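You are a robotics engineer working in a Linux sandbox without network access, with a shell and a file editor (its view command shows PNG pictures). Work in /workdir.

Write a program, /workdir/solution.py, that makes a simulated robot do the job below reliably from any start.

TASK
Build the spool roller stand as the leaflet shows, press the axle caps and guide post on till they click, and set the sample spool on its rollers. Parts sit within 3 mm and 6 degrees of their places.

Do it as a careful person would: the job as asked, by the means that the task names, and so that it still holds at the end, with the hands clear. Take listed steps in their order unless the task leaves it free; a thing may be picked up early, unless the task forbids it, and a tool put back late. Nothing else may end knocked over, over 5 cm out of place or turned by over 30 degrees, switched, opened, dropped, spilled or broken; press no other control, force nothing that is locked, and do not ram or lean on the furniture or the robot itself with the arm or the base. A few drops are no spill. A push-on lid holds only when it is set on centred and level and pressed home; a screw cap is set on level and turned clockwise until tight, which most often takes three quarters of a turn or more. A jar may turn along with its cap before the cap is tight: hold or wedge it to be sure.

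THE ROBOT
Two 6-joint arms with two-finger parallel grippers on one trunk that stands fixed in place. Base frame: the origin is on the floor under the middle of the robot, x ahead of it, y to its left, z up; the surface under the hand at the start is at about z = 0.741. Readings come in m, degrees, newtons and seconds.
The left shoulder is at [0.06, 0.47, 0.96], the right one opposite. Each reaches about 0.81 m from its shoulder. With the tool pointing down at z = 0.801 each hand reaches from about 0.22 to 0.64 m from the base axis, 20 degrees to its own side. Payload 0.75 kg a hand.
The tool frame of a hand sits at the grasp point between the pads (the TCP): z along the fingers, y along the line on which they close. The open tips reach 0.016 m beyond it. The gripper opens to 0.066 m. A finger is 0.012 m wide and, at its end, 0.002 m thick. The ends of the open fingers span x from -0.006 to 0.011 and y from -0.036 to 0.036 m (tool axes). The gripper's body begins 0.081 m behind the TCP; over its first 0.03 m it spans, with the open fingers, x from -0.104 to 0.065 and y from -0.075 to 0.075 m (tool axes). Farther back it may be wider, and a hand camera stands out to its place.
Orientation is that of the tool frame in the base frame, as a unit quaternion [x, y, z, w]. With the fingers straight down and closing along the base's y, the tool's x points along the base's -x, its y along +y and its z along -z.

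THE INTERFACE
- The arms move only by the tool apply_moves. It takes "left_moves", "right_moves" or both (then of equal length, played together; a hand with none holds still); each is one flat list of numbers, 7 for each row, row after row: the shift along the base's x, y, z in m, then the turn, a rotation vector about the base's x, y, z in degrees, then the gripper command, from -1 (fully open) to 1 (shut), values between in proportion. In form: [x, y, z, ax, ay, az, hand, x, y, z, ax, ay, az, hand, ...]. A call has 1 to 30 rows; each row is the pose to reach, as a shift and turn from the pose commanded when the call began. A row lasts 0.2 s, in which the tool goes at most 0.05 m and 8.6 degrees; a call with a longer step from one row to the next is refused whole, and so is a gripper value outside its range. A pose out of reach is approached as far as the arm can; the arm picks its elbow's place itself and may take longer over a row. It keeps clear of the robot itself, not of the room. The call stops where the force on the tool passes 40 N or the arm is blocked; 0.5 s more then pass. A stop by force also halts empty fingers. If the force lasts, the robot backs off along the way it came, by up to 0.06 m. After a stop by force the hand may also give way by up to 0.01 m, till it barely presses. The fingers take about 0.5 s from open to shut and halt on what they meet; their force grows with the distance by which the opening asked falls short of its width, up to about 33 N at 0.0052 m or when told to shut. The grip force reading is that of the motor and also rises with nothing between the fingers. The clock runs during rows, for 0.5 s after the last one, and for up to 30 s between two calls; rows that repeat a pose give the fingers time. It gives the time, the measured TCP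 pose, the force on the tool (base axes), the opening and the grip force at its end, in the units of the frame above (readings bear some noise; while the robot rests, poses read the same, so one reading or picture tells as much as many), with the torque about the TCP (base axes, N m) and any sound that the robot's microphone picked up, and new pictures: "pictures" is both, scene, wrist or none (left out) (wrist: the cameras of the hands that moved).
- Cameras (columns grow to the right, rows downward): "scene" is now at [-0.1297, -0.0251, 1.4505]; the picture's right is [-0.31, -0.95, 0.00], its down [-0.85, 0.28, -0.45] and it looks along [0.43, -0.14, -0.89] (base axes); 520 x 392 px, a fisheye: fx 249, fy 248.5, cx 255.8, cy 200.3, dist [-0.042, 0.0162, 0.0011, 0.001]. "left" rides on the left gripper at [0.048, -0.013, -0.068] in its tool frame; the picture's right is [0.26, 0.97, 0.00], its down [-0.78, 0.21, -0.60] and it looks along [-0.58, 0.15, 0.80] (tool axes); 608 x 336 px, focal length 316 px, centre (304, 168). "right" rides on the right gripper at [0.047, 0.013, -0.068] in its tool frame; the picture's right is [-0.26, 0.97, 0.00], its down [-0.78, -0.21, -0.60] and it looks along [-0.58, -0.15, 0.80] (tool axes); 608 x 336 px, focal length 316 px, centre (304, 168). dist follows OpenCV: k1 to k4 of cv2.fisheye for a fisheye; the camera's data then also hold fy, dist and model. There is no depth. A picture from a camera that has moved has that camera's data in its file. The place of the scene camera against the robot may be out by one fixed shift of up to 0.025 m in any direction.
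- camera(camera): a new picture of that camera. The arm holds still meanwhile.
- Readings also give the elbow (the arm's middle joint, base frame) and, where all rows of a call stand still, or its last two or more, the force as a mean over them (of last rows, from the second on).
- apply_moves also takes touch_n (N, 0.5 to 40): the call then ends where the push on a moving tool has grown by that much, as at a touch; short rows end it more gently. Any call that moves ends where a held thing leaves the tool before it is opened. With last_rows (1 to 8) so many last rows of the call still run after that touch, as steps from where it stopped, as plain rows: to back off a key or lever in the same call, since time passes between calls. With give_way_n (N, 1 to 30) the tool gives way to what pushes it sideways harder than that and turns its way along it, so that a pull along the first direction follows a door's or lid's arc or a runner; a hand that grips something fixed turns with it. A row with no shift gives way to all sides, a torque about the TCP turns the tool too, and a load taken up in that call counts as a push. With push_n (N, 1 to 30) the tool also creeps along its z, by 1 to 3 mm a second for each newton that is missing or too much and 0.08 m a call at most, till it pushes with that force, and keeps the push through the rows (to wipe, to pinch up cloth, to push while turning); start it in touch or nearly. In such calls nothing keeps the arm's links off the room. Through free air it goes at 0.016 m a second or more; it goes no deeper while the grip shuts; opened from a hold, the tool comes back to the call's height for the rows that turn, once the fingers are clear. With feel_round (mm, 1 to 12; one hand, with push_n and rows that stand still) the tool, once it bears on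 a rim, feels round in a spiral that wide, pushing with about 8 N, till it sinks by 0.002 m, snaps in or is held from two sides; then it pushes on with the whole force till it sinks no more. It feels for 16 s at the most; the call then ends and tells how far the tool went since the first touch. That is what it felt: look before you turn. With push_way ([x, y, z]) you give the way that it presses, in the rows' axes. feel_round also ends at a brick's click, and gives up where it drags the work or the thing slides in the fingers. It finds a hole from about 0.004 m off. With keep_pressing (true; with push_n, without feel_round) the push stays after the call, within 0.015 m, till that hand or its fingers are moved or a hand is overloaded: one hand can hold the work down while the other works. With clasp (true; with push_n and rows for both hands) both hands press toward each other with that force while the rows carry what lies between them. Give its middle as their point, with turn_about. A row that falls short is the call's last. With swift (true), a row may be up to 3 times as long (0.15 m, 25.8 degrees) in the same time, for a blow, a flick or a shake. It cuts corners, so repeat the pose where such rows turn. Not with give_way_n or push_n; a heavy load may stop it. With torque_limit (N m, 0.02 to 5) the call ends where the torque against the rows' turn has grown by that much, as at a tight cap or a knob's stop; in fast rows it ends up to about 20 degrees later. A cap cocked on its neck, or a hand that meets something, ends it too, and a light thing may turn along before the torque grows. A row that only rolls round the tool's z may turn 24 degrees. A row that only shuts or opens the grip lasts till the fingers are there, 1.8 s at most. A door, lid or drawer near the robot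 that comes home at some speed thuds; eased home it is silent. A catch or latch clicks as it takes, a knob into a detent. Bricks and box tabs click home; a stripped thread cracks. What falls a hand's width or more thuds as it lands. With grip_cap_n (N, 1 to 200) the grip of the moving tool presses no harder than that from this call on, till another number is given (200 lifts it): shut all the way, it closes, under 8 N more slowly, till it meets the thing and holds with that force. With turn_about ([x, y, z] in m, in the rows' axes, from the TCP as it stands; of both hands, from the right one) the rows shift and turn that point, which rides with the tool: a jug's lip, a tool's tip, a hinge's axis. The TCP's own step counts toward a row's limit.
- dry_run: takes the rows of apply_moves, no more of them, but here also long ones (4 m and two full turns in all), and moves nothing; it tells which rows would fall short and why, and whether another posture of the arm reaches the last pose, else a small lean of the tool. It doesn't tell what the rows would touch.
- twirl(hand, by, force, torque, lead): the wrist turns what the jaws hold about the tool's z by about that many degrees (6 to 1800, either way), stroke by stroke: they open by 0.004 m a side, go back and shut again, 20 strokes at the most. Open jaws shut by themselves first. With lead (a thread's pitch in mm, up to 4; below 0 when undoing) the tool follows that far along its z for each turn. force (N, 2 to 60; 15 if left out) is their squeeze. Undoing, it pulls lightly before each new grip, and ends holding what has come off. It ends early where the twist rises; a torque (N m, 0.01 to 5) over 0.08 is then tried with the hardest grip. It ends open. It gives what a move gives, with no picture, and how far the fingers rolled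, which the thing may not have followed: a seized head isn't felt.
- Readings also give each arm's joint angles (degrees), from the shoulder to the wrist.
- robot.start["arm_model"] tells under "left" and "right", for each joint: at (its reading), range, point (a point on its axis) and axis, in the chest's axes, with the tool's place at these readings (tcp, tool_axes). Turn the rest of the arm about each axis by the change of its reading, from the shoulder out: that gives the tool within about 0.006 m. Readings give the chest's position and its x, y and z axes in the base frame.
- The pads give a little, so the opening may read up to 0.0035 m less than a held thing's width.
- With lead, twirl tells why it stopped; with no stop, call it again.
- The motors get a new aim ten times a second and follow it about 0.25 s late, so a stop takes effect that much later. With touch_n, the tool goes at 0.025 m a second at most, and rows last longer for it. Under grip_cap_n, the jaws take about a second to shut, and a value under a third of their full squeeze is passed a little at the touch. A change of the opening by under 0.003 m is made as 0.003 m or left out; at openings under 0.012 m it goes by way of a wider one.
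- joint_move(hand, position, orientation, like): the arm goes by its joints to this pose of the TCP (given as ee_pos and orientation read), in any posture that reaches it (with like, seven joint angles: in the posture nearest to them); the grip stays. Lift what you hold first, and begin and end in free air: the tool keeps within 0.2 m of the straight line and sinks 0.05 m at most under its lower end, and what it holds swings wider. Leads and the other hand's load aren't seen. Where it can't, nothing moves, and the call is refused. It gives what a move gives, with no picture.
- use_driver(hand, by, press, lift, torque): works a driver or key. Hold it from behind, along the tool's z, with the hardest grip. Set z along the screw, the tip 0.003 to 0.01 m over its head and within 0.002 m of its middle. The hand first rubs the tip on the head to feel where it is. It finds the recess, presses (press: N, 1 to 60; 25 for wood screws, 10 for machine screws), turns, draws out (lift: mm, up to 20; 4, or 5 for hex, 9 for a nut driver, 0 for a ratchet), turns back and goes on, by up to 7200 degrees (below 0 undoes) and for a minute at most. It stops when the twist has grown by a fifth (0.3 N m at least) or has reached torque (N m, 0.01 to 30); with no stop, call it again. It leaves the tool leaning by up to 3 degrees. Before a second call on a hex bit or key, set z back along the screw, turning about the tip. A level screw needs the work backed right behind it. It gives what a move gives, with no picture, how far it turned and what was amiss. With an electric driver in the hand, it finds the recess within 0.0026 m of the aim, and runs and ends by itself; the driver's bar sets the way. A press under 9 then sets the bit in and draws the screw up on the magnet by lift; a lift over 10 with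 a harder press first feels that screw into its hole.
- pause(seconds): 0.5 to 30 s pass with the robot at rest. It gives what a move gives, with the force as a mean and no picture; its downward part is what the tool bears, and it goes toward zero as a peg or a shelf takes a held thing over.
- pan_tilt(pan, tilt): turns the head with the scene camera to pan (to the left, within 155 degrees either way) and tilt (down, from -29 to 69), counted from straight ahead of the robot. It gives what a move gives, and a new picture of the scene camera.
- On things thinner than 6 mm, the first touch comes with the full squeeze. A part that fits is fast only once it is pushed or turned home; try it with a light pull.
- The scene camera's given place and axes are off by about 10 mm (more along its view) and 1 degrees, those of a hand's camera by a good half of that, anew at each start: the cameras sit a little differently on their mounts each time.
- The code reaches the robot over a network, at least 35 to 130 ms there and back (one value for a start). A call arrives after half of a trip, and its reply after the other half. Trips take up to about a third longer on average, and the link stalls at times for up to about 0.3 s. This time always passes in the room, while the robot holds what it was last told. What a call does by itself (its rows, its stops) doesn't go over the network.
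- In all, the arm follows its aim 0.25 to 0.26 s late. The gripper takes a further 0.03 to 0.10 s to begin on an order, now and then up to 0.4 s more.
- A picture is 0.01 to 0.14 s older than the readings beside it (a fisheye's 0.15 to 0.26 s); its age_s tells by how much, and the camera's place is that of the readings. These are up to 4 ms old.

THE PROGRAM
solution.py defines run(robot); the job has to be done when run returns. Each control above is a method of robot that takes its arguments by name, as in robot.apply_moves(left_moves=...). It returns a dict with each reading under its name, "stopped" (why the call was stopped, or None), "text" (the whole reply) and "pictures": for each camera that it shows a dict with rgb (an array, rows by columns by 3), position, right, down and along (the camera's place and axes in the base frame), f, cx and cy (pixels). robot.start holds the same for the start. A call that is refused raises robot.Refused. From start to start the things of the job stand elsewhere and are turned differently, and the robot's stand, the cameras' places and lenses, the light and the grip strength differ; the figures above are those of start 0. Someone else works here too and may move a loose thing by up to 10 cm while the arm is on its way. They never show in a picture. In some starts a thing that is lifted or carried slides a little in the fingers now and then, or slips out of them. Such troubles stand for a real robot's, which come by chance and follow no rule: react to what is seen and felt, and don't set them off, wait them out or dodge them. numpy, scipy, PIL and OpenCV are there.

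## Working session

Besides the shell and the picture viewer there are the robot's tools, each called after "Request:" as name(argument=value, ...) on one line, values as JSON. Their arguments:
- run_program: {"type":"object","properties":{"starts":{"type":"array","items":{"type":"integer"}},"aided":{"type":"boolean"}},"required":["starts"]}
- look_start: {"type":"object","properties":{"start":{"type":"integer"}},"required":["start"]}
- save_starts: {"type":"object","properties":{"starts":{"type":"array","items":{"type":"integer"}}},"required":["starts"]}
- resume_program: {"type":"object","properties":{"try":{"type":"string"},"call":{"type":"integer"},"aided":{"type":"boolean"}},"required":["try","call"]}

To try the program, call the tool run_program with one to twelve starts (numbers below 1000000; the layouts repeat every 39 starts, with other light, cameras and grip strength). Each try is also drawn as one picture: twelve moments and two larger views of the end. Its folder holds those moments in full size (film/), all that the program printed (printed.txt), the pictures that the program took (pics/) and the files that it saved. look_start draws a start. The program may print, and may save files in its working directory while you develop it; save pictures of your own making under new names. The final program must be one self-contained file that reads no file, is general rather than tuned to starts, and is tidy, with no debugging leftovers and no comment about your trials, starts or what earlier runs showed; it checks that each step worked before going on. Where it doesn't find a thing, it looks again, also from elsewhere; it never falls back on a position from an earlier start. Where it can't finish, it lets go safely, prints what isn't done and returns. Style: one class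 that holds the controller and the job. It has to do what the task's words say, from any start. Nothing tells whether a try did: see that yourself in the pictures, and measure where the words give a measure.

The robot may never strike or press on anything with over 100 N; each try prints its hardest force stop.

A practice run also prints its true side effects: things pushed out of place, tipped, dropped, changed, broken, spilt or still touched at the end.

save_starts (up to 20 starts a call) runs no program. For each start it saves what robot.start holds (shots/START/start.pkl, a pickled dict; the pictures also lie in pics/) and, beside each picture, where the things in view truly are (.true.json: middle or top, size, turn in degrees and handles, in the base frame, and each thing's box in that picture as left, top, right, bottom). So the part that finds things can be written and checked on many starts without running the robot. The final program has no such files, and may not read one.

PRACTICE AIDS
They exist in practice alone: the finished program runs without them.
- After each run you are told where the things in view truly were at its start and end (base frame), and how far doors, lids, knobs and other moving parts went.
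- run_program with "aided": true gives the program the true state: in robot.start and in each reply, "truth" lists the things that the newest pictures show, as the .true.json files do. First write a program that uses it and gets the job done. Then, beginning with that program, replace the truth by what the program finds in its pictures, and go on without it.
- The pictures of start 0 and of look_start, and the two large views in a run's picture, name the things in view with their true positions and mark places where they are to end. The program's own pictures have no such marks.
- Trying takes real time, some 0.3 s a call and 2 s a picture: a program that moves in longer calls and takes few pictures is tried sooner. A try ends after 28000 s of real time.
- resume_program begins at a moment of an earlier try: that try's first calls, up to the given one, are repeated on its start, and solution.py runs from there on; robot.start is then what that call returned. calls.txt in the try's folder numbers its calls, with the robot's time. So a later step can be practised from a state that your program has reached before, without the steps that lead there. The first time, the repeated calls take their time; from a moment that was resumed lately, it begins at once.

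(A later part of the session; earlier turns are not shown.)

Request:
run_program(starts=[2,3,4,5,7,9,10,11,20,21,29,34], aided=true)

```text
start 2: the program ran to its end; ended at 4553 s after 2840 calls; force stops 1, the hardest at 40 N; side effects: none; picture: runs/102_start2/film.png
truly, at the start (base frame, m): roller stand base middle [0.331, -0.004, 0.761], turned -2.0 degrees; blue bearing middle [0.404, 0.276, 0.769], turned 158.0 degrees; blue bearing middle [0.377, 0.209, 0.769], turned 158.0 degrees; blue bearing middle [0.465, 0.252, 0.769], turned 158.0 degrees; blue bearing middle [0.438, 0.185, 0.769], turned 158.0 degrees; flanged roller middle [0.516, 0.192, 0.771], turned 158.0 degrees; flanged roller middle [0.581, 0.166, 0.771], turned 158.0 degrees; steel axle middle [0.394, -0.247, 0.767], turned 9.0 degrees; steel axle middle [0.446, -0.237, 0.767], turned 9.0 degrees; small sample spool middle [0.552, -0.214, 0.823], turned 11.0 degrees; filament guide post middle [0.311, -0.147, 0.782], turned -55.0 degrees; bearing rack middle [0.488, 0.203, 0.759], turned -112.0 degrees; axle rack middle [0.5, -0.224, 0.758], turned -79.0 degrees
truly, at the end (base frame, m): roller stand base middle [0.381, 0.066, 0.761], turned -82.0 degrees; flanged roller middle [0.44, 0.074, 0.772], turned 8.0 degrees; flanged roller middle [0.361, 0.063, 0.773], turned -174.0 degrees; small sample spool middle [0.553, -0.214, 0.823], turned 11.0 degrees; filament guide post middle [0.311, -0.147, 0.782], turned -55.0 degrees; ring gear middle [0.379, -0.499, 0.761], turned -93.0 degrees; planet gear middle [0.486, -0.399, 0.761], turned -86.0 degrees; planet gear middle [0.507, -0.475, 0.761], turned -93.0 degrees; red bearing middle [0.276, -0.604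, 0.752], turned -93.0 degrees; planet gear middle [0.565, -0.417, 0.761], turned -79.0 degrees; planet carrier middle [0.537, -0.574, 0.758], turned -63.0 degrees; blue t-shirt middle [0.499, 0.632, 0.771], its own corners (two of the hem, then the upper outer ends) [[0.448, 0.611, 0.752], [0.504, 0.638, 0.751], [0.529, 0.569, 0.75], [0.461, 0.749, 0.75]], the middle of its top edge [0.546, 0.665, 0.751], 22% lying open; axle rack middle [0.5, -0.224, 0.758], turned -79.0 degrees; bearing rack middle [0.488, 0.205, 0.759], turned -112.0 degrees; gearbox base middle [0.436, -0.727, 0.786], turned -93.0 degrees
trouble: 9 the axle cap is nowhere to be seen
trouble: 9 the axle cap is nowhere to be seen
trouble: 9 the axle cap is nowhere to be seen
trouble: 9 the axle cap is nowhere to be seen
trouble: 9 the axle cap is nowhere to be seen
trouble: 9 the axle cap is nowhere to be seen
trouble: 9 the axle cap is nowhere to be seen
trouble: 9 the axle cap is nowhere to be seen
trouble: 9 the axle cap is nowhere to be seen
trouble: 9 the axle cap is nowhere to be seen
Not mounted: axle cap, guide post, spool - the axle cap is nowhere to be seen
2840 calls 429 pics 4553.0 s; real 4651

start 3: the program ran to its end; ended at 3725 s after 2488 calls; force stops 0; side effects: none; picture: runs/102_start3/film.png
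truly, at the start (base frame, m): roller stand base middle [0.458, -0.034, 0.758], turned 111.0 degrees; blue bearing middle [0.41, 0.224, 0.766], turned -174.0 degrees; blue bearing middle [0.418, 0.153, 0.766], turned -174.0 degrees; blue bearing middle [0.475, 0.232, 0.766], turned -174.0 degrees; blue bearing middle [0.483, 0.16, 0.766], turned -174.0 degrees; flanged roller middle [0.548, 0.204, 0.768], turned -174.0 degrees; flanged roller middle [0.618, 0.211, 0.768], turned -174.0 degrees; steel axle middle [0.423, -0.235, 0.764], turned -14.0 degrees; steel axle middle [0.474, -0.246, 0.764], turned -14.0 degrees; small sample spool middle [0.581, -0.266, 0.82], turned -12.0 degrees; black axle cap middle [0.393, 0.078, 0.754], turned 119.0 degrees; filament guide post middle [0.309, -0.135, 0.779], turned -121.0 degrees; bearing rack middle [0.518, 0.2, 0.756], turned -84.0 degrees; axle rack middle [0.529, -0.254, 0.755], turned -102.0 degrees
truly, at the end (base frame, m): roller stand base middle [0.388, 0.03, 0.758], turned -66.0 degrees; blue bearing middle [0.428, 0.087, 0.769], turned 28.0 degrees; flanged roller middle [0.443, 0.054, 0.769], turned -155.0 degrees; flanged roller middle [0.37, 0.021, 0.769], turned -155.0 degrees; steel axle middle [0.443, 0.054, 0.769], turned 25.0 degrees; steel axle middle [0.37, 0.021, 0.769], turned 25.0 degrees; small sample spool middle [0.406, 0.039, 0.84], turned 24.0 degrees; black axle cap middle [0.421, 0.101, 0.769], turned 28.0 degrees; black axle cap middle [0.348, 0.069, 0.769], turned -157.0 degrees; filament guide post middle [0.327, 0.002, 0.785], turned -65.0 degrees; ring gear middle [0.414, -0.549, 0.758], turned -91.0 degrees; planet gear middle [0.518, -0.446, 0.758], turned -84.0 degrees;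 blue t-shirt middle [0.503, 0.584, 0.767], its own corners (two of the hem, then the upper outer ends) [[0.452, 0.562, 0.749], [0.507, 0.59, 0.747], [0.534, 0.522, 0.747], [0.461, 0.7, 0.747]], the middle of its top edge [0.549, 0.619, 0.747], 22% lying open; planet gear middle [0.541, -0.521, 0.758], turned -91.0 degrees; red bearing middle [0.314, -0.657, 0.749], turned -91.0 degrees; axle rack middle [0.53, -0.255, 0.755], turned -102.0 degrees
trouble: 7 stopped in row 3 (left hand): the held thing left the tool; the commanded pose is now the measured one
2488 calls 158 pics 3724.8 s; real 5532

start 4: the program ran to its end; ended at 2743 s after 1801 calls; force stops 2, the hardest at 40 N; side effects: none; picture: runs/102_start4/film.png
truly, at the start (base frame, m): roller stand base middle [0.408, 0.015, 0.75], turned 90.0 degrees; blue bearing middle [0.335, 0.212, 0.758], turned 179.0 degrees; blue bearing middle [0.333, 0.14, 0.758], turned 179.0 degrees; blue bearing middle [0.4, 0.21, 0.758], turned 179.0 degrees; blue bearing middle [0.398, 0.138, 0.758], turned 179.0 degrees; flanged roller middle [0.469, 0.173, 0.76], turned 179.0 degrees; flanged roller middle [0.539, 0.172, 0.76], turned 179.0 degrees; steel axle middle [0.391, -0.167, 0.756], turned -15.0 degrees; steel axle middle [0.443, -0.18, 0.756], turned -15.0 degrees; small sample spool middle [0.548, -0.202, 0.812], turned -13.0 degrees; filament guide post middle [0.301, -0.159, 0.771], turned -100.0 degrees; bearing rack middle [0.439, 0.174, 0.748], turned -91.0 degrees; axle rack middle [0.497, -0.19, 0.747], turned -103.0 degrees
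truly, at the end (base frame, m): roller stand base middle [0.36, 0.0, 0.75], turned -113.0 degrees; blue bearing middle [0.355, 0.041, 0.762], turned 146.0 degrees; flanged roller middle [0.415, -0.023, 0.761], turned 157.0 degrees; flanged roller middle [0.342, 0.008, 0.761], turned -23.0 degrees; steel axle middle [0.341, 0.007, 0.762], turned -22.0 degrees; small sample spool middle [0.549, -0.202, 0.812], turned -13.0 degrees; black axle cap middle [0.249, 0.116, 0.746], turned 78.0 degrees; filament guide post middle [0.337, -0.2, 0.771], turned 176.0 degrees; ring gear middle [0.422, -0.55, 0.75], turned -87.0 degrees; blue t-shirt middle [0.431, 0.587, 0.759], its own corners (two of the hem, then the upper outer ends) [[0.382, 0.561, 0.741], [0.435, 0.593, 0.739], [0.467, 0.527, 0.739], [0.381, 0.699, 0.739]], the middle of its top edge [0.475, 0.624, 0.739], 22% lying open; planet gear middle [0.518, -0.44, 0.75], turned -80.0 degrees; planet gear middle [0.547, -0.514, 0.75], turned -87.0 degrees; red bearing middle [0.33, -0.665, 0.741], turned -87.0 degrees; bearing rack middle [0.436, 0.176, 0.748], turned -91.0 degrees; planet gear middle [0.599, -0.451, 0.75], turned -73.0 degrees; axle rack middle [0.497, -0.19, 0.747], turned -103.0 degrees
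trouble: 9 the axle cap cannot be gripped
trouble: 9 the axle cap cannot be gripped
trouble: 9 the axle cap cannot be gripped
trouble: 9 the axle cap cannot be gripped
trouble: 9 the axle cap cannot be gripped
trouble: 9 the axle cap cannot be gripped
trouble: 9 the axle cap cannot be gripped
trouble: 9 the axle cap cannot be gripped
trouble: 9 the axle cap cannot be gripped
trouble: 9 the axle cap cannot be gripped
trouble: 9 the axle cap cannot be gripped
Not mounted: axle cap, guide post, spool - the axle cap cannot be gripped
1801 calls 167 pics 2743.1 s; real 3240

start 5: the program ran to its end; ended at 2568 s after 1774 calls; force stops 2, the hardest at 40 N; side effects: none; picture: runs/102_start5/film.png
truly, at the start (base frame, m): roller stand base middle [0.509, 0.058, 0.744], turned -34.0 degrees; blue bearing middle [0.443, 0.272, 0.752], turned -174.0 degrees; blue bearing middle [0.45, 0.2, 0.752], turned -174.0 degrees; blue bearing middle [0.508, 0.279, 0.752], turned -174.0 degrees; blue bearing middle [0.515, 0.207, 0.752], turned -174.0 degrees; flanged roller middle [0.581, 0.25, 0.754], turned -174.0 degrees; flanged roller middle [0.65, 0.257, 0.754], turned -174.0 degrees; steel axle middle [0.509, -0.149, 0.75], turned -4.0 degrees; steel axle middle [0.562, -0.151, 0.75], turned -4.0 degrees; small sample spool middle [0.67, -0.153, 0.806], turned -2.0 degrees; black axle cap middle [0.366, 0.276, 0.74], turned 91.0 degrees; black axle cap middle [0.369, 0.224, 0.74], turned 69.0 degrees; filament guide post middle [0.441, -0.173, 0.765], turned -58.0 degrees; bearing rack middle [0.551, 0.247, 0.742], turned -84.0 degrees; axle rack middle [0.617, -0.15, 0.741], turned -92.0 degrees
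truly, at the end (base frame, m): roller stand base middle [0.478, -0.018, 0.744], turned -75.0 degrees; blue bearing middle [0.527, 0.032, 0.755], turned 31.0 degrees; blue bearing middle [0.45, 0.012, 0.755], turned 38.0 degrees; flanged roller middle [0.536, -0.001, 0.755], turned -164.0 degrees; flanged roller middle [0.458, -0.022, 0.755], turned -165.0 degrees; small sample spool middle [0.497, -0.011, 0.826], turned -165.0 degrees; black axle cap middle [0.446, 0.027, 0.755], turned -162.0 degrees; black axle cap middle [0.523, 0.048, 0.755], turned 19.0 degrees; filament guide post middle [0.413, -0.035, 0.771], turned -75.0 degrees; ring gear middle [0.567, -0.489, 0.744], turned -84.0 degrees; red bearing middle [0.481, -0.609, 0.735], turned -84.0 degrees; blue t-shirt middle [0.515, 0.647, 0.753], its own corners (two of the hem, then the upper outer ends) [[0.467, 0.618, 0.735], [0.518, 0.653, 0.733], [0.554, 0.589, 0.733], [0.459, 0.757, 0.733]], the middle of its top edge [0.556, 0.687, 0.733], 22% lying open; bearing rack middle [0.548, 0.248, 0.742], turned -84.0 degrees; planet gear middle [0.657, -0.374, 0.744], turned -77.0 degrees
trouble: 10 stopped in row 4 (left hand): the force on the tool passed its limit at 40 N (the readings are from after the stop); the commanded pose is now the measured one
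1774 calls 151 pics 2567.9 s; real 2976

start 7: the program ran to its end; ended at 2765 s after 2043 calls; force stops 8, the hardest at 40 N; side effects: none; picture: runs/102_start7/film.png
truly, at the start (base frame, m): roller stand base middle [0.568, -0.018, 0.754], turned 13.0 degrees; blue bearing middle [0.368, 0.198, 0.761], turned -179.0 degrees; blue bearing middle [0.369, 0.126, 0.761], turned -179.0 degrees; blue bearing middle [0.433, 0.199, 0.761], turned -179.0 degrees; blue bearing middle [0.434, 0.127, 0.761], turned -179.0 degrees; flanged roller middle [0.503, 0.164, 0.763], turned -179.0 degrees; flanged roller middle [0.573, 0.164, 0.763], turned -179.0 degrees; steel axle middle [0.423, -0.268, 0.759], turned -2.0 degrees; steel axle middle [0.476, -0.268, 0.759], turned -2.0 degrees; small sample spool middle [0.585, -0.266, 0.815], turned 0.0 degrees; filament guide post middle [0.34, -0.236, 0.775], turned -113.0 degrees; bearing rack middle [0.473, 0.163, 0.752], turned -89.0 degrees; axle rack middle [0.531, -0.266, 0.75], turned -90.0 degrees; planet gear middle [0.562, -0.442, 0.754], turned -76.0 degrees; roller stand leaflet middle [0.808, -0.1, 0.874], turned -82.0 degrees; planet gear middle [0.643, -0.448, 0.754], turned -69.0 degrees
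truly, at the end (base frame, m): roller stand base middle [0.376, -0.041, 0.754], turned -111.0 degrees; blue bearing middle [0.445, -0.03, 0.765], turned -19.0 degrees; blue bearing middle [0.37, -0.001, 0.765], turned 1.0 degrees; flanged roller middle [0.432, -0.064, 0.764], turned 159.0 degrees; flanged roller middle [0.357, -0.035, 0.764], turned 159.0 degrees; steel axle middle [0.432, -0.064, 0.765], turned -21.0 degrees; steel axle middle [0.357, -0.035, 0.765], turned -21.0 degrees; small sample spool middle [0.395, -0.047, 0.835], turned -45.0 degrees; black axle cap middle [0.451, -0.015, 0.765], turned -19.0 degrees; black axle cap middle [0.376, 0.014, 0.765], turned -22.0 degrees; filament guide post middle [0.314, -0.017, 0.781], turned -111.0 degrees; blue t-shirt middle [0.411, 0.577, 0.763], its own corners (two of the hem, then the upper outer ends) [[0.364, 0.548, 0.744], [0.414, 0.583, 0.743], [0.451, 0.519, 0.742], [0.355, 0.686, 0.743]], the middle of its top edge [0.452, 0.617, 0.743], 22% lying open; ring gear middle [0.473, -0.558, 0.753], turned -83.0 degrees; planet gear middle [0.562, -0.442, 0.754], turned -76.0 degrees; axle rack middle [0.534, -0.265, 0.75], turned -90.0 degrees; red bearing middle [0.388, -0.679, 0.745], turned -83.0 degrees
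trouble: 7 the axle slipped out of the fingers
2043 calls 152 pics 2765.4 s; real 3607

start 9: the program ran to its end; ended at 5722 s after 5207 calls; force stops 2, the hardest at 40 N; side effects: none; picture: runs/102_start9/film.png
truly, at the start (base frame, m): roller stand base middle [0.487, -0.163, 0.762], turned 152.0 degrees; blue bearing middle [0.428, 0.119, 0.77], turned 179.0 degrees; blue bearing middle [0.426, 0.047, 0.77], turned 179.0 degrees; blue bearing middle [0.493, 0.118, 0.77], turned 179.0 degrees; blue bearing middle [0.491, 0.046, 0.77], turned 179.0 degrees; flanged roller middle [0.562, 0.081, 0.772], turned 179.0 degrees; flanged roller middle [0.632, 0.08, 0.772], turned 179.0 degrees; steel axle middle [0.404, -0.384, 0.768], turned -1.0 degrees; steel axle middle [0.457, -0.383, 0.768], turned -1.0 degrees; small sample spool middle [0.565, -0.379, 0.824], turned 1.0 degrees; black axle cap middle [0.368, 0.089, 0.758], turned 122.0 degrees; black axle cap middle [0.386, -0.025, 0.758], turned 109.0 degrees; filament guide post middle [0.387, -0.158, 0.783], turned -60.0 degrees; bearing rack middle [0.532, 0.082, 0.76], turned -91.0 degrees; axle rack middle [0.512, -0.38, 0.759], turned -89.0 degrees
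truly, at the end (base frame, m): roller stand base middle [0.393, -0.074, 0.762], turned -114.0 degrees; blue bearing middle [0.463, -0.067, 0.774], turned -22.0 degrees; blue bearing middle [0.433, -0.132, 0.773], turned -27.0 degrees; blue bearing middle [0.399, -0.031, 0.775], turned -72.0 degrees; blue bearing middle [0.36, -0.099, 0.773], turned -26.0 degrees; flanged roller middle [0.448, -0.1, 0.773], turned -24.0 degrees; flanged roller middle [0.373, -0.066, 0.775], turned 156.0 degrees; steel axle middle [0.448, -0.1, 0.773], turned -25.0 degrees; steel axle middle [0.372, -0.068, 0.776], turned -23.0 degrees; small sample spool middle [0.576, -0.377, 0.824], turned 1.0 degrees; black axle cap middle [0.469, -0.052, 0.774], turned 156.0 degrees; black axle cap middle [0.415, -0.012, 0.758], turned 1.0 degrees; filament guide post middle [0.432, -0.256, 0.783], turned -150.0 degrees; axle rack middle [0.521, -0.378, 0.759], turned -89.0 degrees; ring gear middle [0.412, -0.641, 0.762], turned -95.0 degrees; planet gear middle [0.522, -0.545, 0.762], turned -88.0 degrees
trouble: 0 the fingers missed the bearing
trouble: 0 the fingers missed the bearing
trouble: 0 the fingers missed the bearing
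trouble: 0 the fingers missed the bearing
trouble: 0 the fingers missed the bearing
trouble: 0 the fingers missed the bearing
trouble: 0 the fingers missed the bearing
trouble: 1 the fingers missed the bearing
trouble: 6 the axle slipped out of the fingers
trouble: 6 the fingers missed the axle
trouble: 6 row 1 steps farther than a row can; nothing moved
trouble: 6 row 1 steps farther than a row can; nothing moved
trouble: 6 row 1 steps farther than a row can; nothing moved
trouble: 7 the axle slipped out of the fingers
trouble: 7 the axle cannot be gripped
trouble: 9 the axle cap cannot be gripped
trouble: 9 the axle cap cannot be gripped
trouble: 9 the axle cap cannot be gripped
trouble: 9 the axle cap cannot be gripped
trouble: 9 the axle cap cannot be gripped
trouble: 9 the axle cap cannot be gripped
trouble: 9 the axle cap cannot be gripped
trouble: 9 the axle cap cannot be gripped
trouble: 9 the axle cap cannot be gripped
Not mounted: axle cap, guide post, spool - the axle cap cannot be gripped
5207 calls 290 pics 5721.6 s; real 7972

start 10: the program ran to its end; ended at 2298 s after 1662 calls; force stops 1, the hardest at 40 N; side effects: none; picture: runs/102_start10/film.png
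truly, at the start (base frame, m): roller stand base middle [0.358, -0.066, 0.747], turned 41.0 degrees; blue bearing middle [0.444, 0.253, 0.754], turned 158.0 degrees; blue bearing middle [0.417, 0.187, 0.754], turned 158.0 degrees; blue bearing middle [0.504, 0.229, 0.754], turned 158.0 degrees; blue bearing middle [0.477, 0.162, 0.754], turned 158.0 degrees; flanged roller middle [0.555, 0.169, 0.756], turned 158.0 degrees; flanged roller middle [0.62, 0.143, 0.756], turned 158.0 degrees; steel axle middle [0.341, -0.281, 0.752], turned -3.0 degrees; steel axle middle [0.394, -0.281, 0.752], turned -3.0 degrees; small sample spool middle [0.502, -0.28, 0.808], turned -1.0 degrees; filament guide post middle [0.262, -0.175, 0.768], turned -84.0 degrees; bearing rack middle [0.528, 0.18, 0.745], turned -112.0 degrees; axle rack middle [0.449, -0.279, 0.743], turned -91.0 degrees; planet gear middle [0.464, -0.462, 0.747], turned -88.0 degrees; planet gear middle [0.542, -0.484, 0.747], turned -81.0 degrees; roller stand leaflet middle [0.793, 0.029, 0.867], turned -100.0 degrees
truly, at the end (base frame, m): roller stand base middle [0.349, 0.027, 0.747], turned -133.0 degrees; blue bearing middle [0.417, 0.013, 0.758], turned -31.0 degrees; blue bearing middle [0.358, 0.067, 0.758], turned -33.0 degrees; flanged roller middle [0.393, -0.013, 0.757], turned -43.0 degrees; flanged roller middle [0.334, 0.041, 0.757], turned 138.0 degrees; steel axle middle [0.392, -0.015, 0.758], turned 137.0 degrees; steel axle middle [0.334, 0.04, 0.758], turned -42.0 degrees; small sample spool middle [0.364, 0.014, 0.828], turned 137.0 degrees; black axle cap middle [0.427, 0.024, 0.758], turned 138.0 degrees; black axle cap middle [0.369, 0.079, 0.758], turned 137.0 degrees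; filament guide post middle [0.3, 0.073, 0.774], turned -132.0 degrees; ring gear middle [0.353, -0.557, 0.746], turned -95.0 degrees; planet gear middle [0.464, -0.462, 0.747], turned -88.0 degrees; planet gear middle [0.481, -0.539, 0.747], turned -95.0 degrees; axle rack middle [0.449, -0.279, 0.743], turned -91.0 degrees; planet gear middle [0.542, -0.484, 0.747], turned -81.0 degrees
1662 calls 136 pics 2297.6 s; real 2772

start 11: the program ran to its end; ended at 2539 s after 1940 calls; force stops 0; side effects: none; picture: runs/102_start11/film.png
truly, at the start (base frame, m): roller stand base middle [0.373, -0.084, 0.753], turned -19.0 degrees; blue bearing middle [0.332, 0.153, 0.76], turned -167.0 degrees; blue bearing middle [0.348, 0.083, 0.76], turned -167.0 degrees; blue bearing middle [0.395, 0.167, 0.76], turned -167.0 degrees; blue bearing middle [0.411, 0.097, 0.76], turned -167.0 degrees; flanged roller middle [0.472, 0.148, 0.762], turned -167.0 degrees; flanged roller middle [0.54, 0.163, 0.762], turned -167.0 degrees; steel axle middle [0.353, -0.279, 0.758], turned -7.0 degrees; steel axle middle [0.405, -0.284, 0.758], turned -7.0 degrees; small sample spool middle [0.513, -0.292, 0.814], turned -6.0 degrees; filament guide post middle [0.271, -0.151, 0.774], turned -59.0 degrees; bearing rack middle [0.442, 0.141, 0.751], turned -77.0 degrees; axle rack middle [0.46, -0.286, 0.75], turned -96.0 degrees; planet gear middle [0.456, -0.476, 0.753], turned -85.0 degrees; planet gear middle [0.536, -0.494, 0.753], turned -78.0 degrees; ring gear middle [0.351, -0.578, 0.752], turned -92.0 degrees
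truly, at the end (base frame, m): roller stand base middle [0.393, -0.022, 0.753], turned -75.0 degrees; flanged roller middle [0.451, -0.006, 0.764], turned 14.0 degrees; flanged roller middle [0.373, -0.026, 0.764], turned -165.0 degrees; small sample spool middle [0.513, -0.292, 0.814], turned -6.0 degrees; black axle cap middle [0.238, 0.189, 0.749], turned 110.0 degrees; filament guide post middle [0.271, -0.151, 0.774], turned -59.0 degrees; planet gear middle [0.456, -0.476, 0.753], turned -85.0 degrees; ring gear middle [0.351, -0.578, 0.752], turned -92.0 degrees; blue t-shirt middle [0.459, 0.554, 0.762], its own corners (two of the hem, then the upper outer ends) [[0.408, 0.533, 0.743], [0.463, 0.56, 0.742], [0.489, 0.491, 0.741], [0.419, 0.671, 0.742]], the middle of its top edge [0.505, 0.588, 0.742], 22% lying open; planet gear middle [0.479, -0.552, 0.753], turned -92.0 degrees; axle rack middle [0.46, -0.286, 0.75], turned -96.0 degrees; planet gear middle [0.536, -0.494, 0.753], turned -78.0 degrees; red bearing middle [0.249, -0.684, 0.744], turned -92.0 degrees; planet carrier middle [0.51, -0.651, 0.75], turned -62.0 degrees; bearing rack middle [0.439, 0.14, 0.751], turned -77.0 degrees
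trouble: 0 the fingers missed the bearing
trouble: 0 the fingers missed the bearing
trouble: 0 the fingers missed the bearing
trouble: 0 the fingers missed the bearing
trouble: 0 the fingers missed the bearing
trouble: 8 the axle cap cannot be gripped
trouble: 8 the axle cap cannot be gripped
trouble: 8 the axle cap cannot be gripped
trouble: 8 the axle cap cannot be gripped
trouble: 8 the axle cap cannot be gripped
trouble: 8 the axle cap cannot be gripped
trouble: 8 the axle cap cannot be gripped
trouble: 8 the axle cap cannot be gripped
trouble: 8 the axle cap cannot be gripped
trouble: 8 the axle cap cannot be gripped
trouble: 8 the axle cap cannot be gripped
Not mounted: axle cap, axle cap, guide post, spool - the axle cap cannot be gripped
1940 calls 169 pics 2538.6 s; real 3149

start 20: the program ran to its end; ended at 1002 s after 609 calls; force stops 0; side effects: none; picture: runs/102_start20/film.png
truly, at the start (base frame, m): roller stand base middle [0.472, -0.408, 0.743], turned -84.0 degrees; blue bearing middle [0.539, -0.118, 0.751], turned 151.0 degrees; blue bearing middle [0.504, -0.181, 0.751], turned 151.0 degrees; blue bearing middle [0.596, -0.149, 0.751], turned 151.0 degrees; flanged roller middle [0.64, -0.214, 0.753], turned 151.0 degrees; flanged roller middle [0.702, -0.247, 0.753], turned 151.0 degrees; steel axle middle [0.257, -0.471, 0.749], turned -50.0 degrees; small sample spool middle [0.332, -0.55, 0.805], turned -48.0 degrees; black axle cap middle [0.484, -0.059, 0.739], turned 63.0 degrees; black axle cap middle [0.391, -0.17, 0.739], turned 24.0 degrees; filament guide post middle [0.314, -0.294, 0.764], turned -149.0 degrees; axle rack middle [0.296, -0.51, 0.74], turned -138.0 degrees; bearing rack middle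 [0.614, -0.2, 0.741], turned -119.0 degrees; planet gear middle [0.266, -0.723, 0.743], turned -120.0 degrees; roller stand leaflet middle [0.706, -0.593, 0.863], turned -133.0 degrees; planet gear middle [0.185, -0.728, 0.743], turned -134.0 degrees
truly, at the end (base frame, m): roller stand base middle [0.472, -0.406, 0.743], turned -85.0 degrees; blue bearing middle [0.529, -0.365, 0.755], turned 5.0 degrees; blue bearing middle [0.535, -0.437, 0.755], turned 5.0 degrees; blue bearing middle [0.449, -0.372, 0.755], turned 7.0 degrees; blue bearing middle [0.455, -0.444, 0.755], turned -175.0 degrees; flanged roller middle [0.532, -0.401, 0.754], turned -175.0 degrees; flanged roller middle [0.452, -0.407, 0.754], turned -175.0 degrees; steel axle middle [0.222, -0.432, 0.749], turned -50.0 degrees; steel axle middle [0.257, -0.471, 0.749], turned -50.0 degrees; small sample spool middle [0.332, -0.55, 0.805], turned -48.0 degrees; filament guide post middle [0.314, -0.294, 0.764], turned -149.0 degrees; axle rack middle [0.296, -0.51, 0.74], turned -138.0 degrees; planet gear middle [0.266, -0.723, 0.743], turned -120.0 degrees
trouble: 3 the fingers missed the bearing
trouble: 3 the fingers missed the bearing
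trouble: 6 the axle cannot be gripped
trouble: 6 the axle cannot be gripped
trouble: 6 the axle cannot be gripped
trouble: 6 the axle cannot be gripped
trouble: 6 the axle cannot be gripped
trouble: 6 the axle cannot be gripped
trouble: 6 the axle cannot be gripped
trouble: 6 the axle cannot be gripped
trouble: 6 the axle cannot be gripped
trouble: 6 the axle cannot be gripped
trouble: 6 the axle cannot be gripped
Not mounted: axle, axle, axle cap, axle cap, guide post, spool - the axle cannot be gripped
609 calls 94 pics 1002.0 s; real 844

start 21: the program ran to its end; ended at 918 s after 441 calls; force stops 0; side effects: none; picture: runs/102_start21/film.png
truly, at the start (base frame, m): roller stand base middle [0.403, 0.229, 0.748], turned -166.0 degrees; blue bearing middle [0.292, 0.341, 0.756], turned -138.0 degrees; blue bearing middle [0.292, 0.438, 0.756], turned -138.0 degrees; blue bearing middle [0.34, 0.384, 0.756], turned -138.0 degrees; flanged roller middle [0.368, 0.458, 0.758], turned -138.0 degrees; flanged roller middle [0.42, 0.505, 0.758], turned -138.0 degrees; steel axle middle [0.486, 0.058, 0.754], turned 33.0 degrees; steel axle middle [0.529, 0.088, 0.754], turned 33.0 degrees; small sample spool middle [0.616, 0.153, 0.81], turned 35.0 degrees; filament guide post middle [0.362, 0.101, 0.769], turned -40.0 degrees; bearing rack middle [0.346, 0.438, 0.746], turned -48.0 degrees; axle rack middle [0.572, 0.123, 0.745], turned -55.0 degrees; roller stand leaflet middle [0.646, 0.558, 0.869], turned -48.0 degrees
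truly, at the end (base frame, m): roller stand base middle [0.403, 0.229, 0.748], turned -166.0 degrees; blue bearing middle [0.244, 0.394, 0.756], turned -138.0 degrees; blue bearing middle [0.292, 0.341, 0.756], turned -138.0 degrees; blue bearing middle [0.292, 0.438, 0.756], turned -138.0 degrees; blue bearing middle [0.34, 0.384, 0.756], turned -138.0 degrees; flanged roller middle [0.368, 0.458, 0.758], turned -138.0 degrees; flanged roller middle [0.42, 0.505, 0.758], turned -138.0 degrees; steel axle middle [0.486, 0.058, 0.754], turned 33.0 degrees; steel axle middle [0.529, 0.088, 0.754], turned 33.0 degrees; small sample spool middle [0.616, 0.153, 0.81], turned 35.0 degrees; filament guide post middle [0.362, 0.101, 0.769], turned -40.0 degrees; bearing rack middle [0.346, 0.438, 0.746], turned -48.0 degrees; roller stand leaflet middle [0.646, 0.558, 0.869], turned -48.0 degrees
trouble: 0 the axle cap is nowhere to be seen
trouble: 0 the axle cap is nowhere to be seen
trouble: 0 the axle cap is nowhere to be seen
Not mounted: bearing, bearing, bearing, bearing, roller, roller, axle, axle, axle cap, axle cap, guide post, spool - the axle cap is nowhere to be seen
441 calls 127 pics 917.5 s; real 621

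start 29: the program ran to its end; ended at 3186 s after 1980 calls; force stops 1, the hardest at 40 N; side effects: none; picture: runs/102_start29/film.png
truly, at the start (base frame, m): roller stand base middle [0.394, 0.099, 0.749], turned 90.0 degrees; blue bearing middle [0.427, 0.382, 0.756], turned 173.0 degrees; blue bearing middle [0.418, 0.31, 0.756], turned 173.0 degrees; blue bearing middle [0.491, 0.373, 0.756], turned 173.0 degrees; blue bearing middle [0.482, 0.302, 0.756], turned 173.0 degrees; flanged roller middle [0.556, 0.329, 0.758], turned 173.0 degrees; flanged roller middle [0.626, 0.32, 0.758], turned 173.0 degrees; steel axle middle [0.495, -0.15, 0.754], turned 15.0 degrees; steel axle middle [0.546, -0.134, 0.754], turned 15.0 degrees; small sample spool middle [0.649, -0.1, 0.81], turned 17.0 degrees; filament guide post middle [0.423, -0.053, 0.77], turned -109.0 degrees; bearing rack middle [0.527, 0.333, 0.747], turned -97.0 degrees; axle rack middle [0.598, -0.115, 0.745], turned -73.0 degrees; planet gear middle [0.603, -0.295, 0.749], turned -78.0 degrees
truly, at the end (base frame, m): roller stand base middle [0.405, 0.017, 0.749], turned -70.0 degrees; blue bearing middle [0.451, 0.073, 0.763], turned -139.0 degrees; blue bearing middle [0.474, 0.004, 0.76], turned 16.0 degrees; blue bearing middle [0.374, 0.043, 0.76], turned 45.0 degrees; blue bearing middle [0.399, -0.023, 0.76], turned 15.0 degrees; flanged roller middle [0.463, 0.038, 0.761], turned -169.0 degrees; flanged roller middle [0.387, 0.01, 0.759], turned -160.0 degrees; steel axle middle [0.463, 0.036, 0.762], turned 14.0 degrees; steel axle middle [0.387, 0.009, 0.76], turned 20.0 degrees; small sample spool middle [0.649, -0.1, 0.81], turned 17.0 degrees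; black axle cap middle [0.44, 0.094, 0.743], turned -133.0 degrees; filament guide post middle [0.52, -0.022, 0.77], turned -150.0 degrees; red bearing middle [0.421, -0.525, 0.74], turned -85.0 degrees; ring gear middle [0.51, -0.408, 0.748], turned -85.0 degrees; bearing rack middle [0.525, 0.335, 0.747], turned -98.0 degrees; planet gear middle [0.603, -0.295, 0.749], turned -78.0 degrees
trouble: 6 stopped in row 1 (left hand): the force on the tool passed its limit at 40 N (the readings are from after the stop); the commanded pose is now the measured one
trouble: 8 the base does not show where it should be
trouble: 8 the axle cap cannot be gripped
trouble: 8 the axle cap cannot be gripped
trouble: 8 the axle cap cannot be gripped
trouble: 8 the axle cap cannot be gripped
trouble: 8 the axle cap cannot be gripped
trouble: 8 the axle cap cannot be gripped
Not mounted: axle cap, axle cap, guide post, spool - the axle cap cannot be gripped
1980 calls 222 pics 3186.3 s; real 3476

start 34: the program ran to its end; ended at 4729 s after 2932 calls; force stops 1, the hardest at 40 N; side effects: none; picture: runs/102_start34/film.png
truly, at the start (base frame, m): roller stand base middle [0.555, -0.071, 0.747], turned -38.0 degrees; blue bearing middle [0.422, 0.225, 0.754], turned 177.0 degrees; blue bearing middle [0.419, 0.153, 0.754], turned 177.0 degrees; blue bearing middle [0.487, 0.221, 0.754], turned 177.0 degrees; blue bearing middle [0.483, 0.15, 0.754], turned 177.0 degrees; flanged roller middle [0.555, 0.182, 0.756], turned 177.0 degrees; flanged roller middle [0.625, 0.178, 0.756], turned 177.0 degrees; steel axle middle [0.405, -0.301, 0.752], turned -6.0 degrees; steel axle middle [0.458, -0.305, 0.752], turned -6.0 degrees; small sample spool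 middle [0.566, -0.31, 0.808], turned -4.0 degrees; black axle cap middle [0.372, 0.066, 0.743], turned 110.0 degrees; black axle cap middle [0.326, 0.1, 0.743], turned 93.0 degrees; filament guide post middle [0.38, -0.192, 0.768], turned -61.0 degrees; axle rack middle [0.513, -0.306, 0.744], turned -94.0 degrees; planet gear middle [0.525, -0.46, 0.747], turned -84.0 degrees; bearing rack middle [0.525, 0.183, 0.745], turned -93.0 degrees
truly, at the end (base frame, m): roller stand base middle [0.392, 0.009, 0.747], turned -78.0 degrees; flanged roller middle [0.45, 0.023, 0.757], turned -168.0 degrees; flanged roller middle [0.372, 0.005, 0.757], turned -168.0 degrees; small sample spool middle [0.567, -0.31, 0.808], turned -4.0 degrees; filament guide post middle [0.38, -0.192, 0.768], turned -61.0 degrees; ring gear middle [0.422, -0.564, 0.746], turned -91.0 degrees; planet gear middle [0.525, -0.46, 0.747], turned -84.0 degrees; blue t-shirt middle [0.503, 0.57, 0.756], its own corners (two of the hem, then the upper outer ends) [[0.452, 0.547, 0.737], [0.507, 0.576, 0.736], [0.535, 0.508, 0.735], [0.46, 0.686, 0.736]], the middle of its top edge [0.549, 0.605, 0.736], 22% lying open; axle rack middle [0.514, -0.306, 0.744], turned -94.0 degrees; planet gear middle [0.549, -0.535, 0.747], turned -91.0 degrees; red bearing middle [0.322, -0.673, 0.738], turned -91.0 degrees; planet gear middle [0.604, -0.476, 0.747], turned -77.0 degrees; bearing rack middle [0.527, 0.184, 0.745], turned -93.0 degrees; planet carrier middle [0.582, -0.634, 0.743], turned -61.0 degrees
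trouble: 6 the axle slipped out of the fingers
trouble: 8 the axle cap is nowhere to be seen
trouble: 8 the axle cap is nowhere to be seen
trouble: 8 the axle cap is nowhere to be seen
trouble: 8 the axle cap is nowhere to be seen
trouble: 8 the axle cap is nowhere to be seen
trouble: 8 the axle cap is nowhere to be seen
trouble: 8 the axle cap is nowhere to be seen
trouble: 8 the axle cap is nowhere to be seen
trouble: 8 the axle cap is nowhere to be seen
trouble: 8 the axle cap is nowhere to be seen
Not mounted: axle cap, axle cap, guide post, spool - the axle cap is nowhere to be seen
2932 calls 403 pics 4729.1 s; real 5167
```

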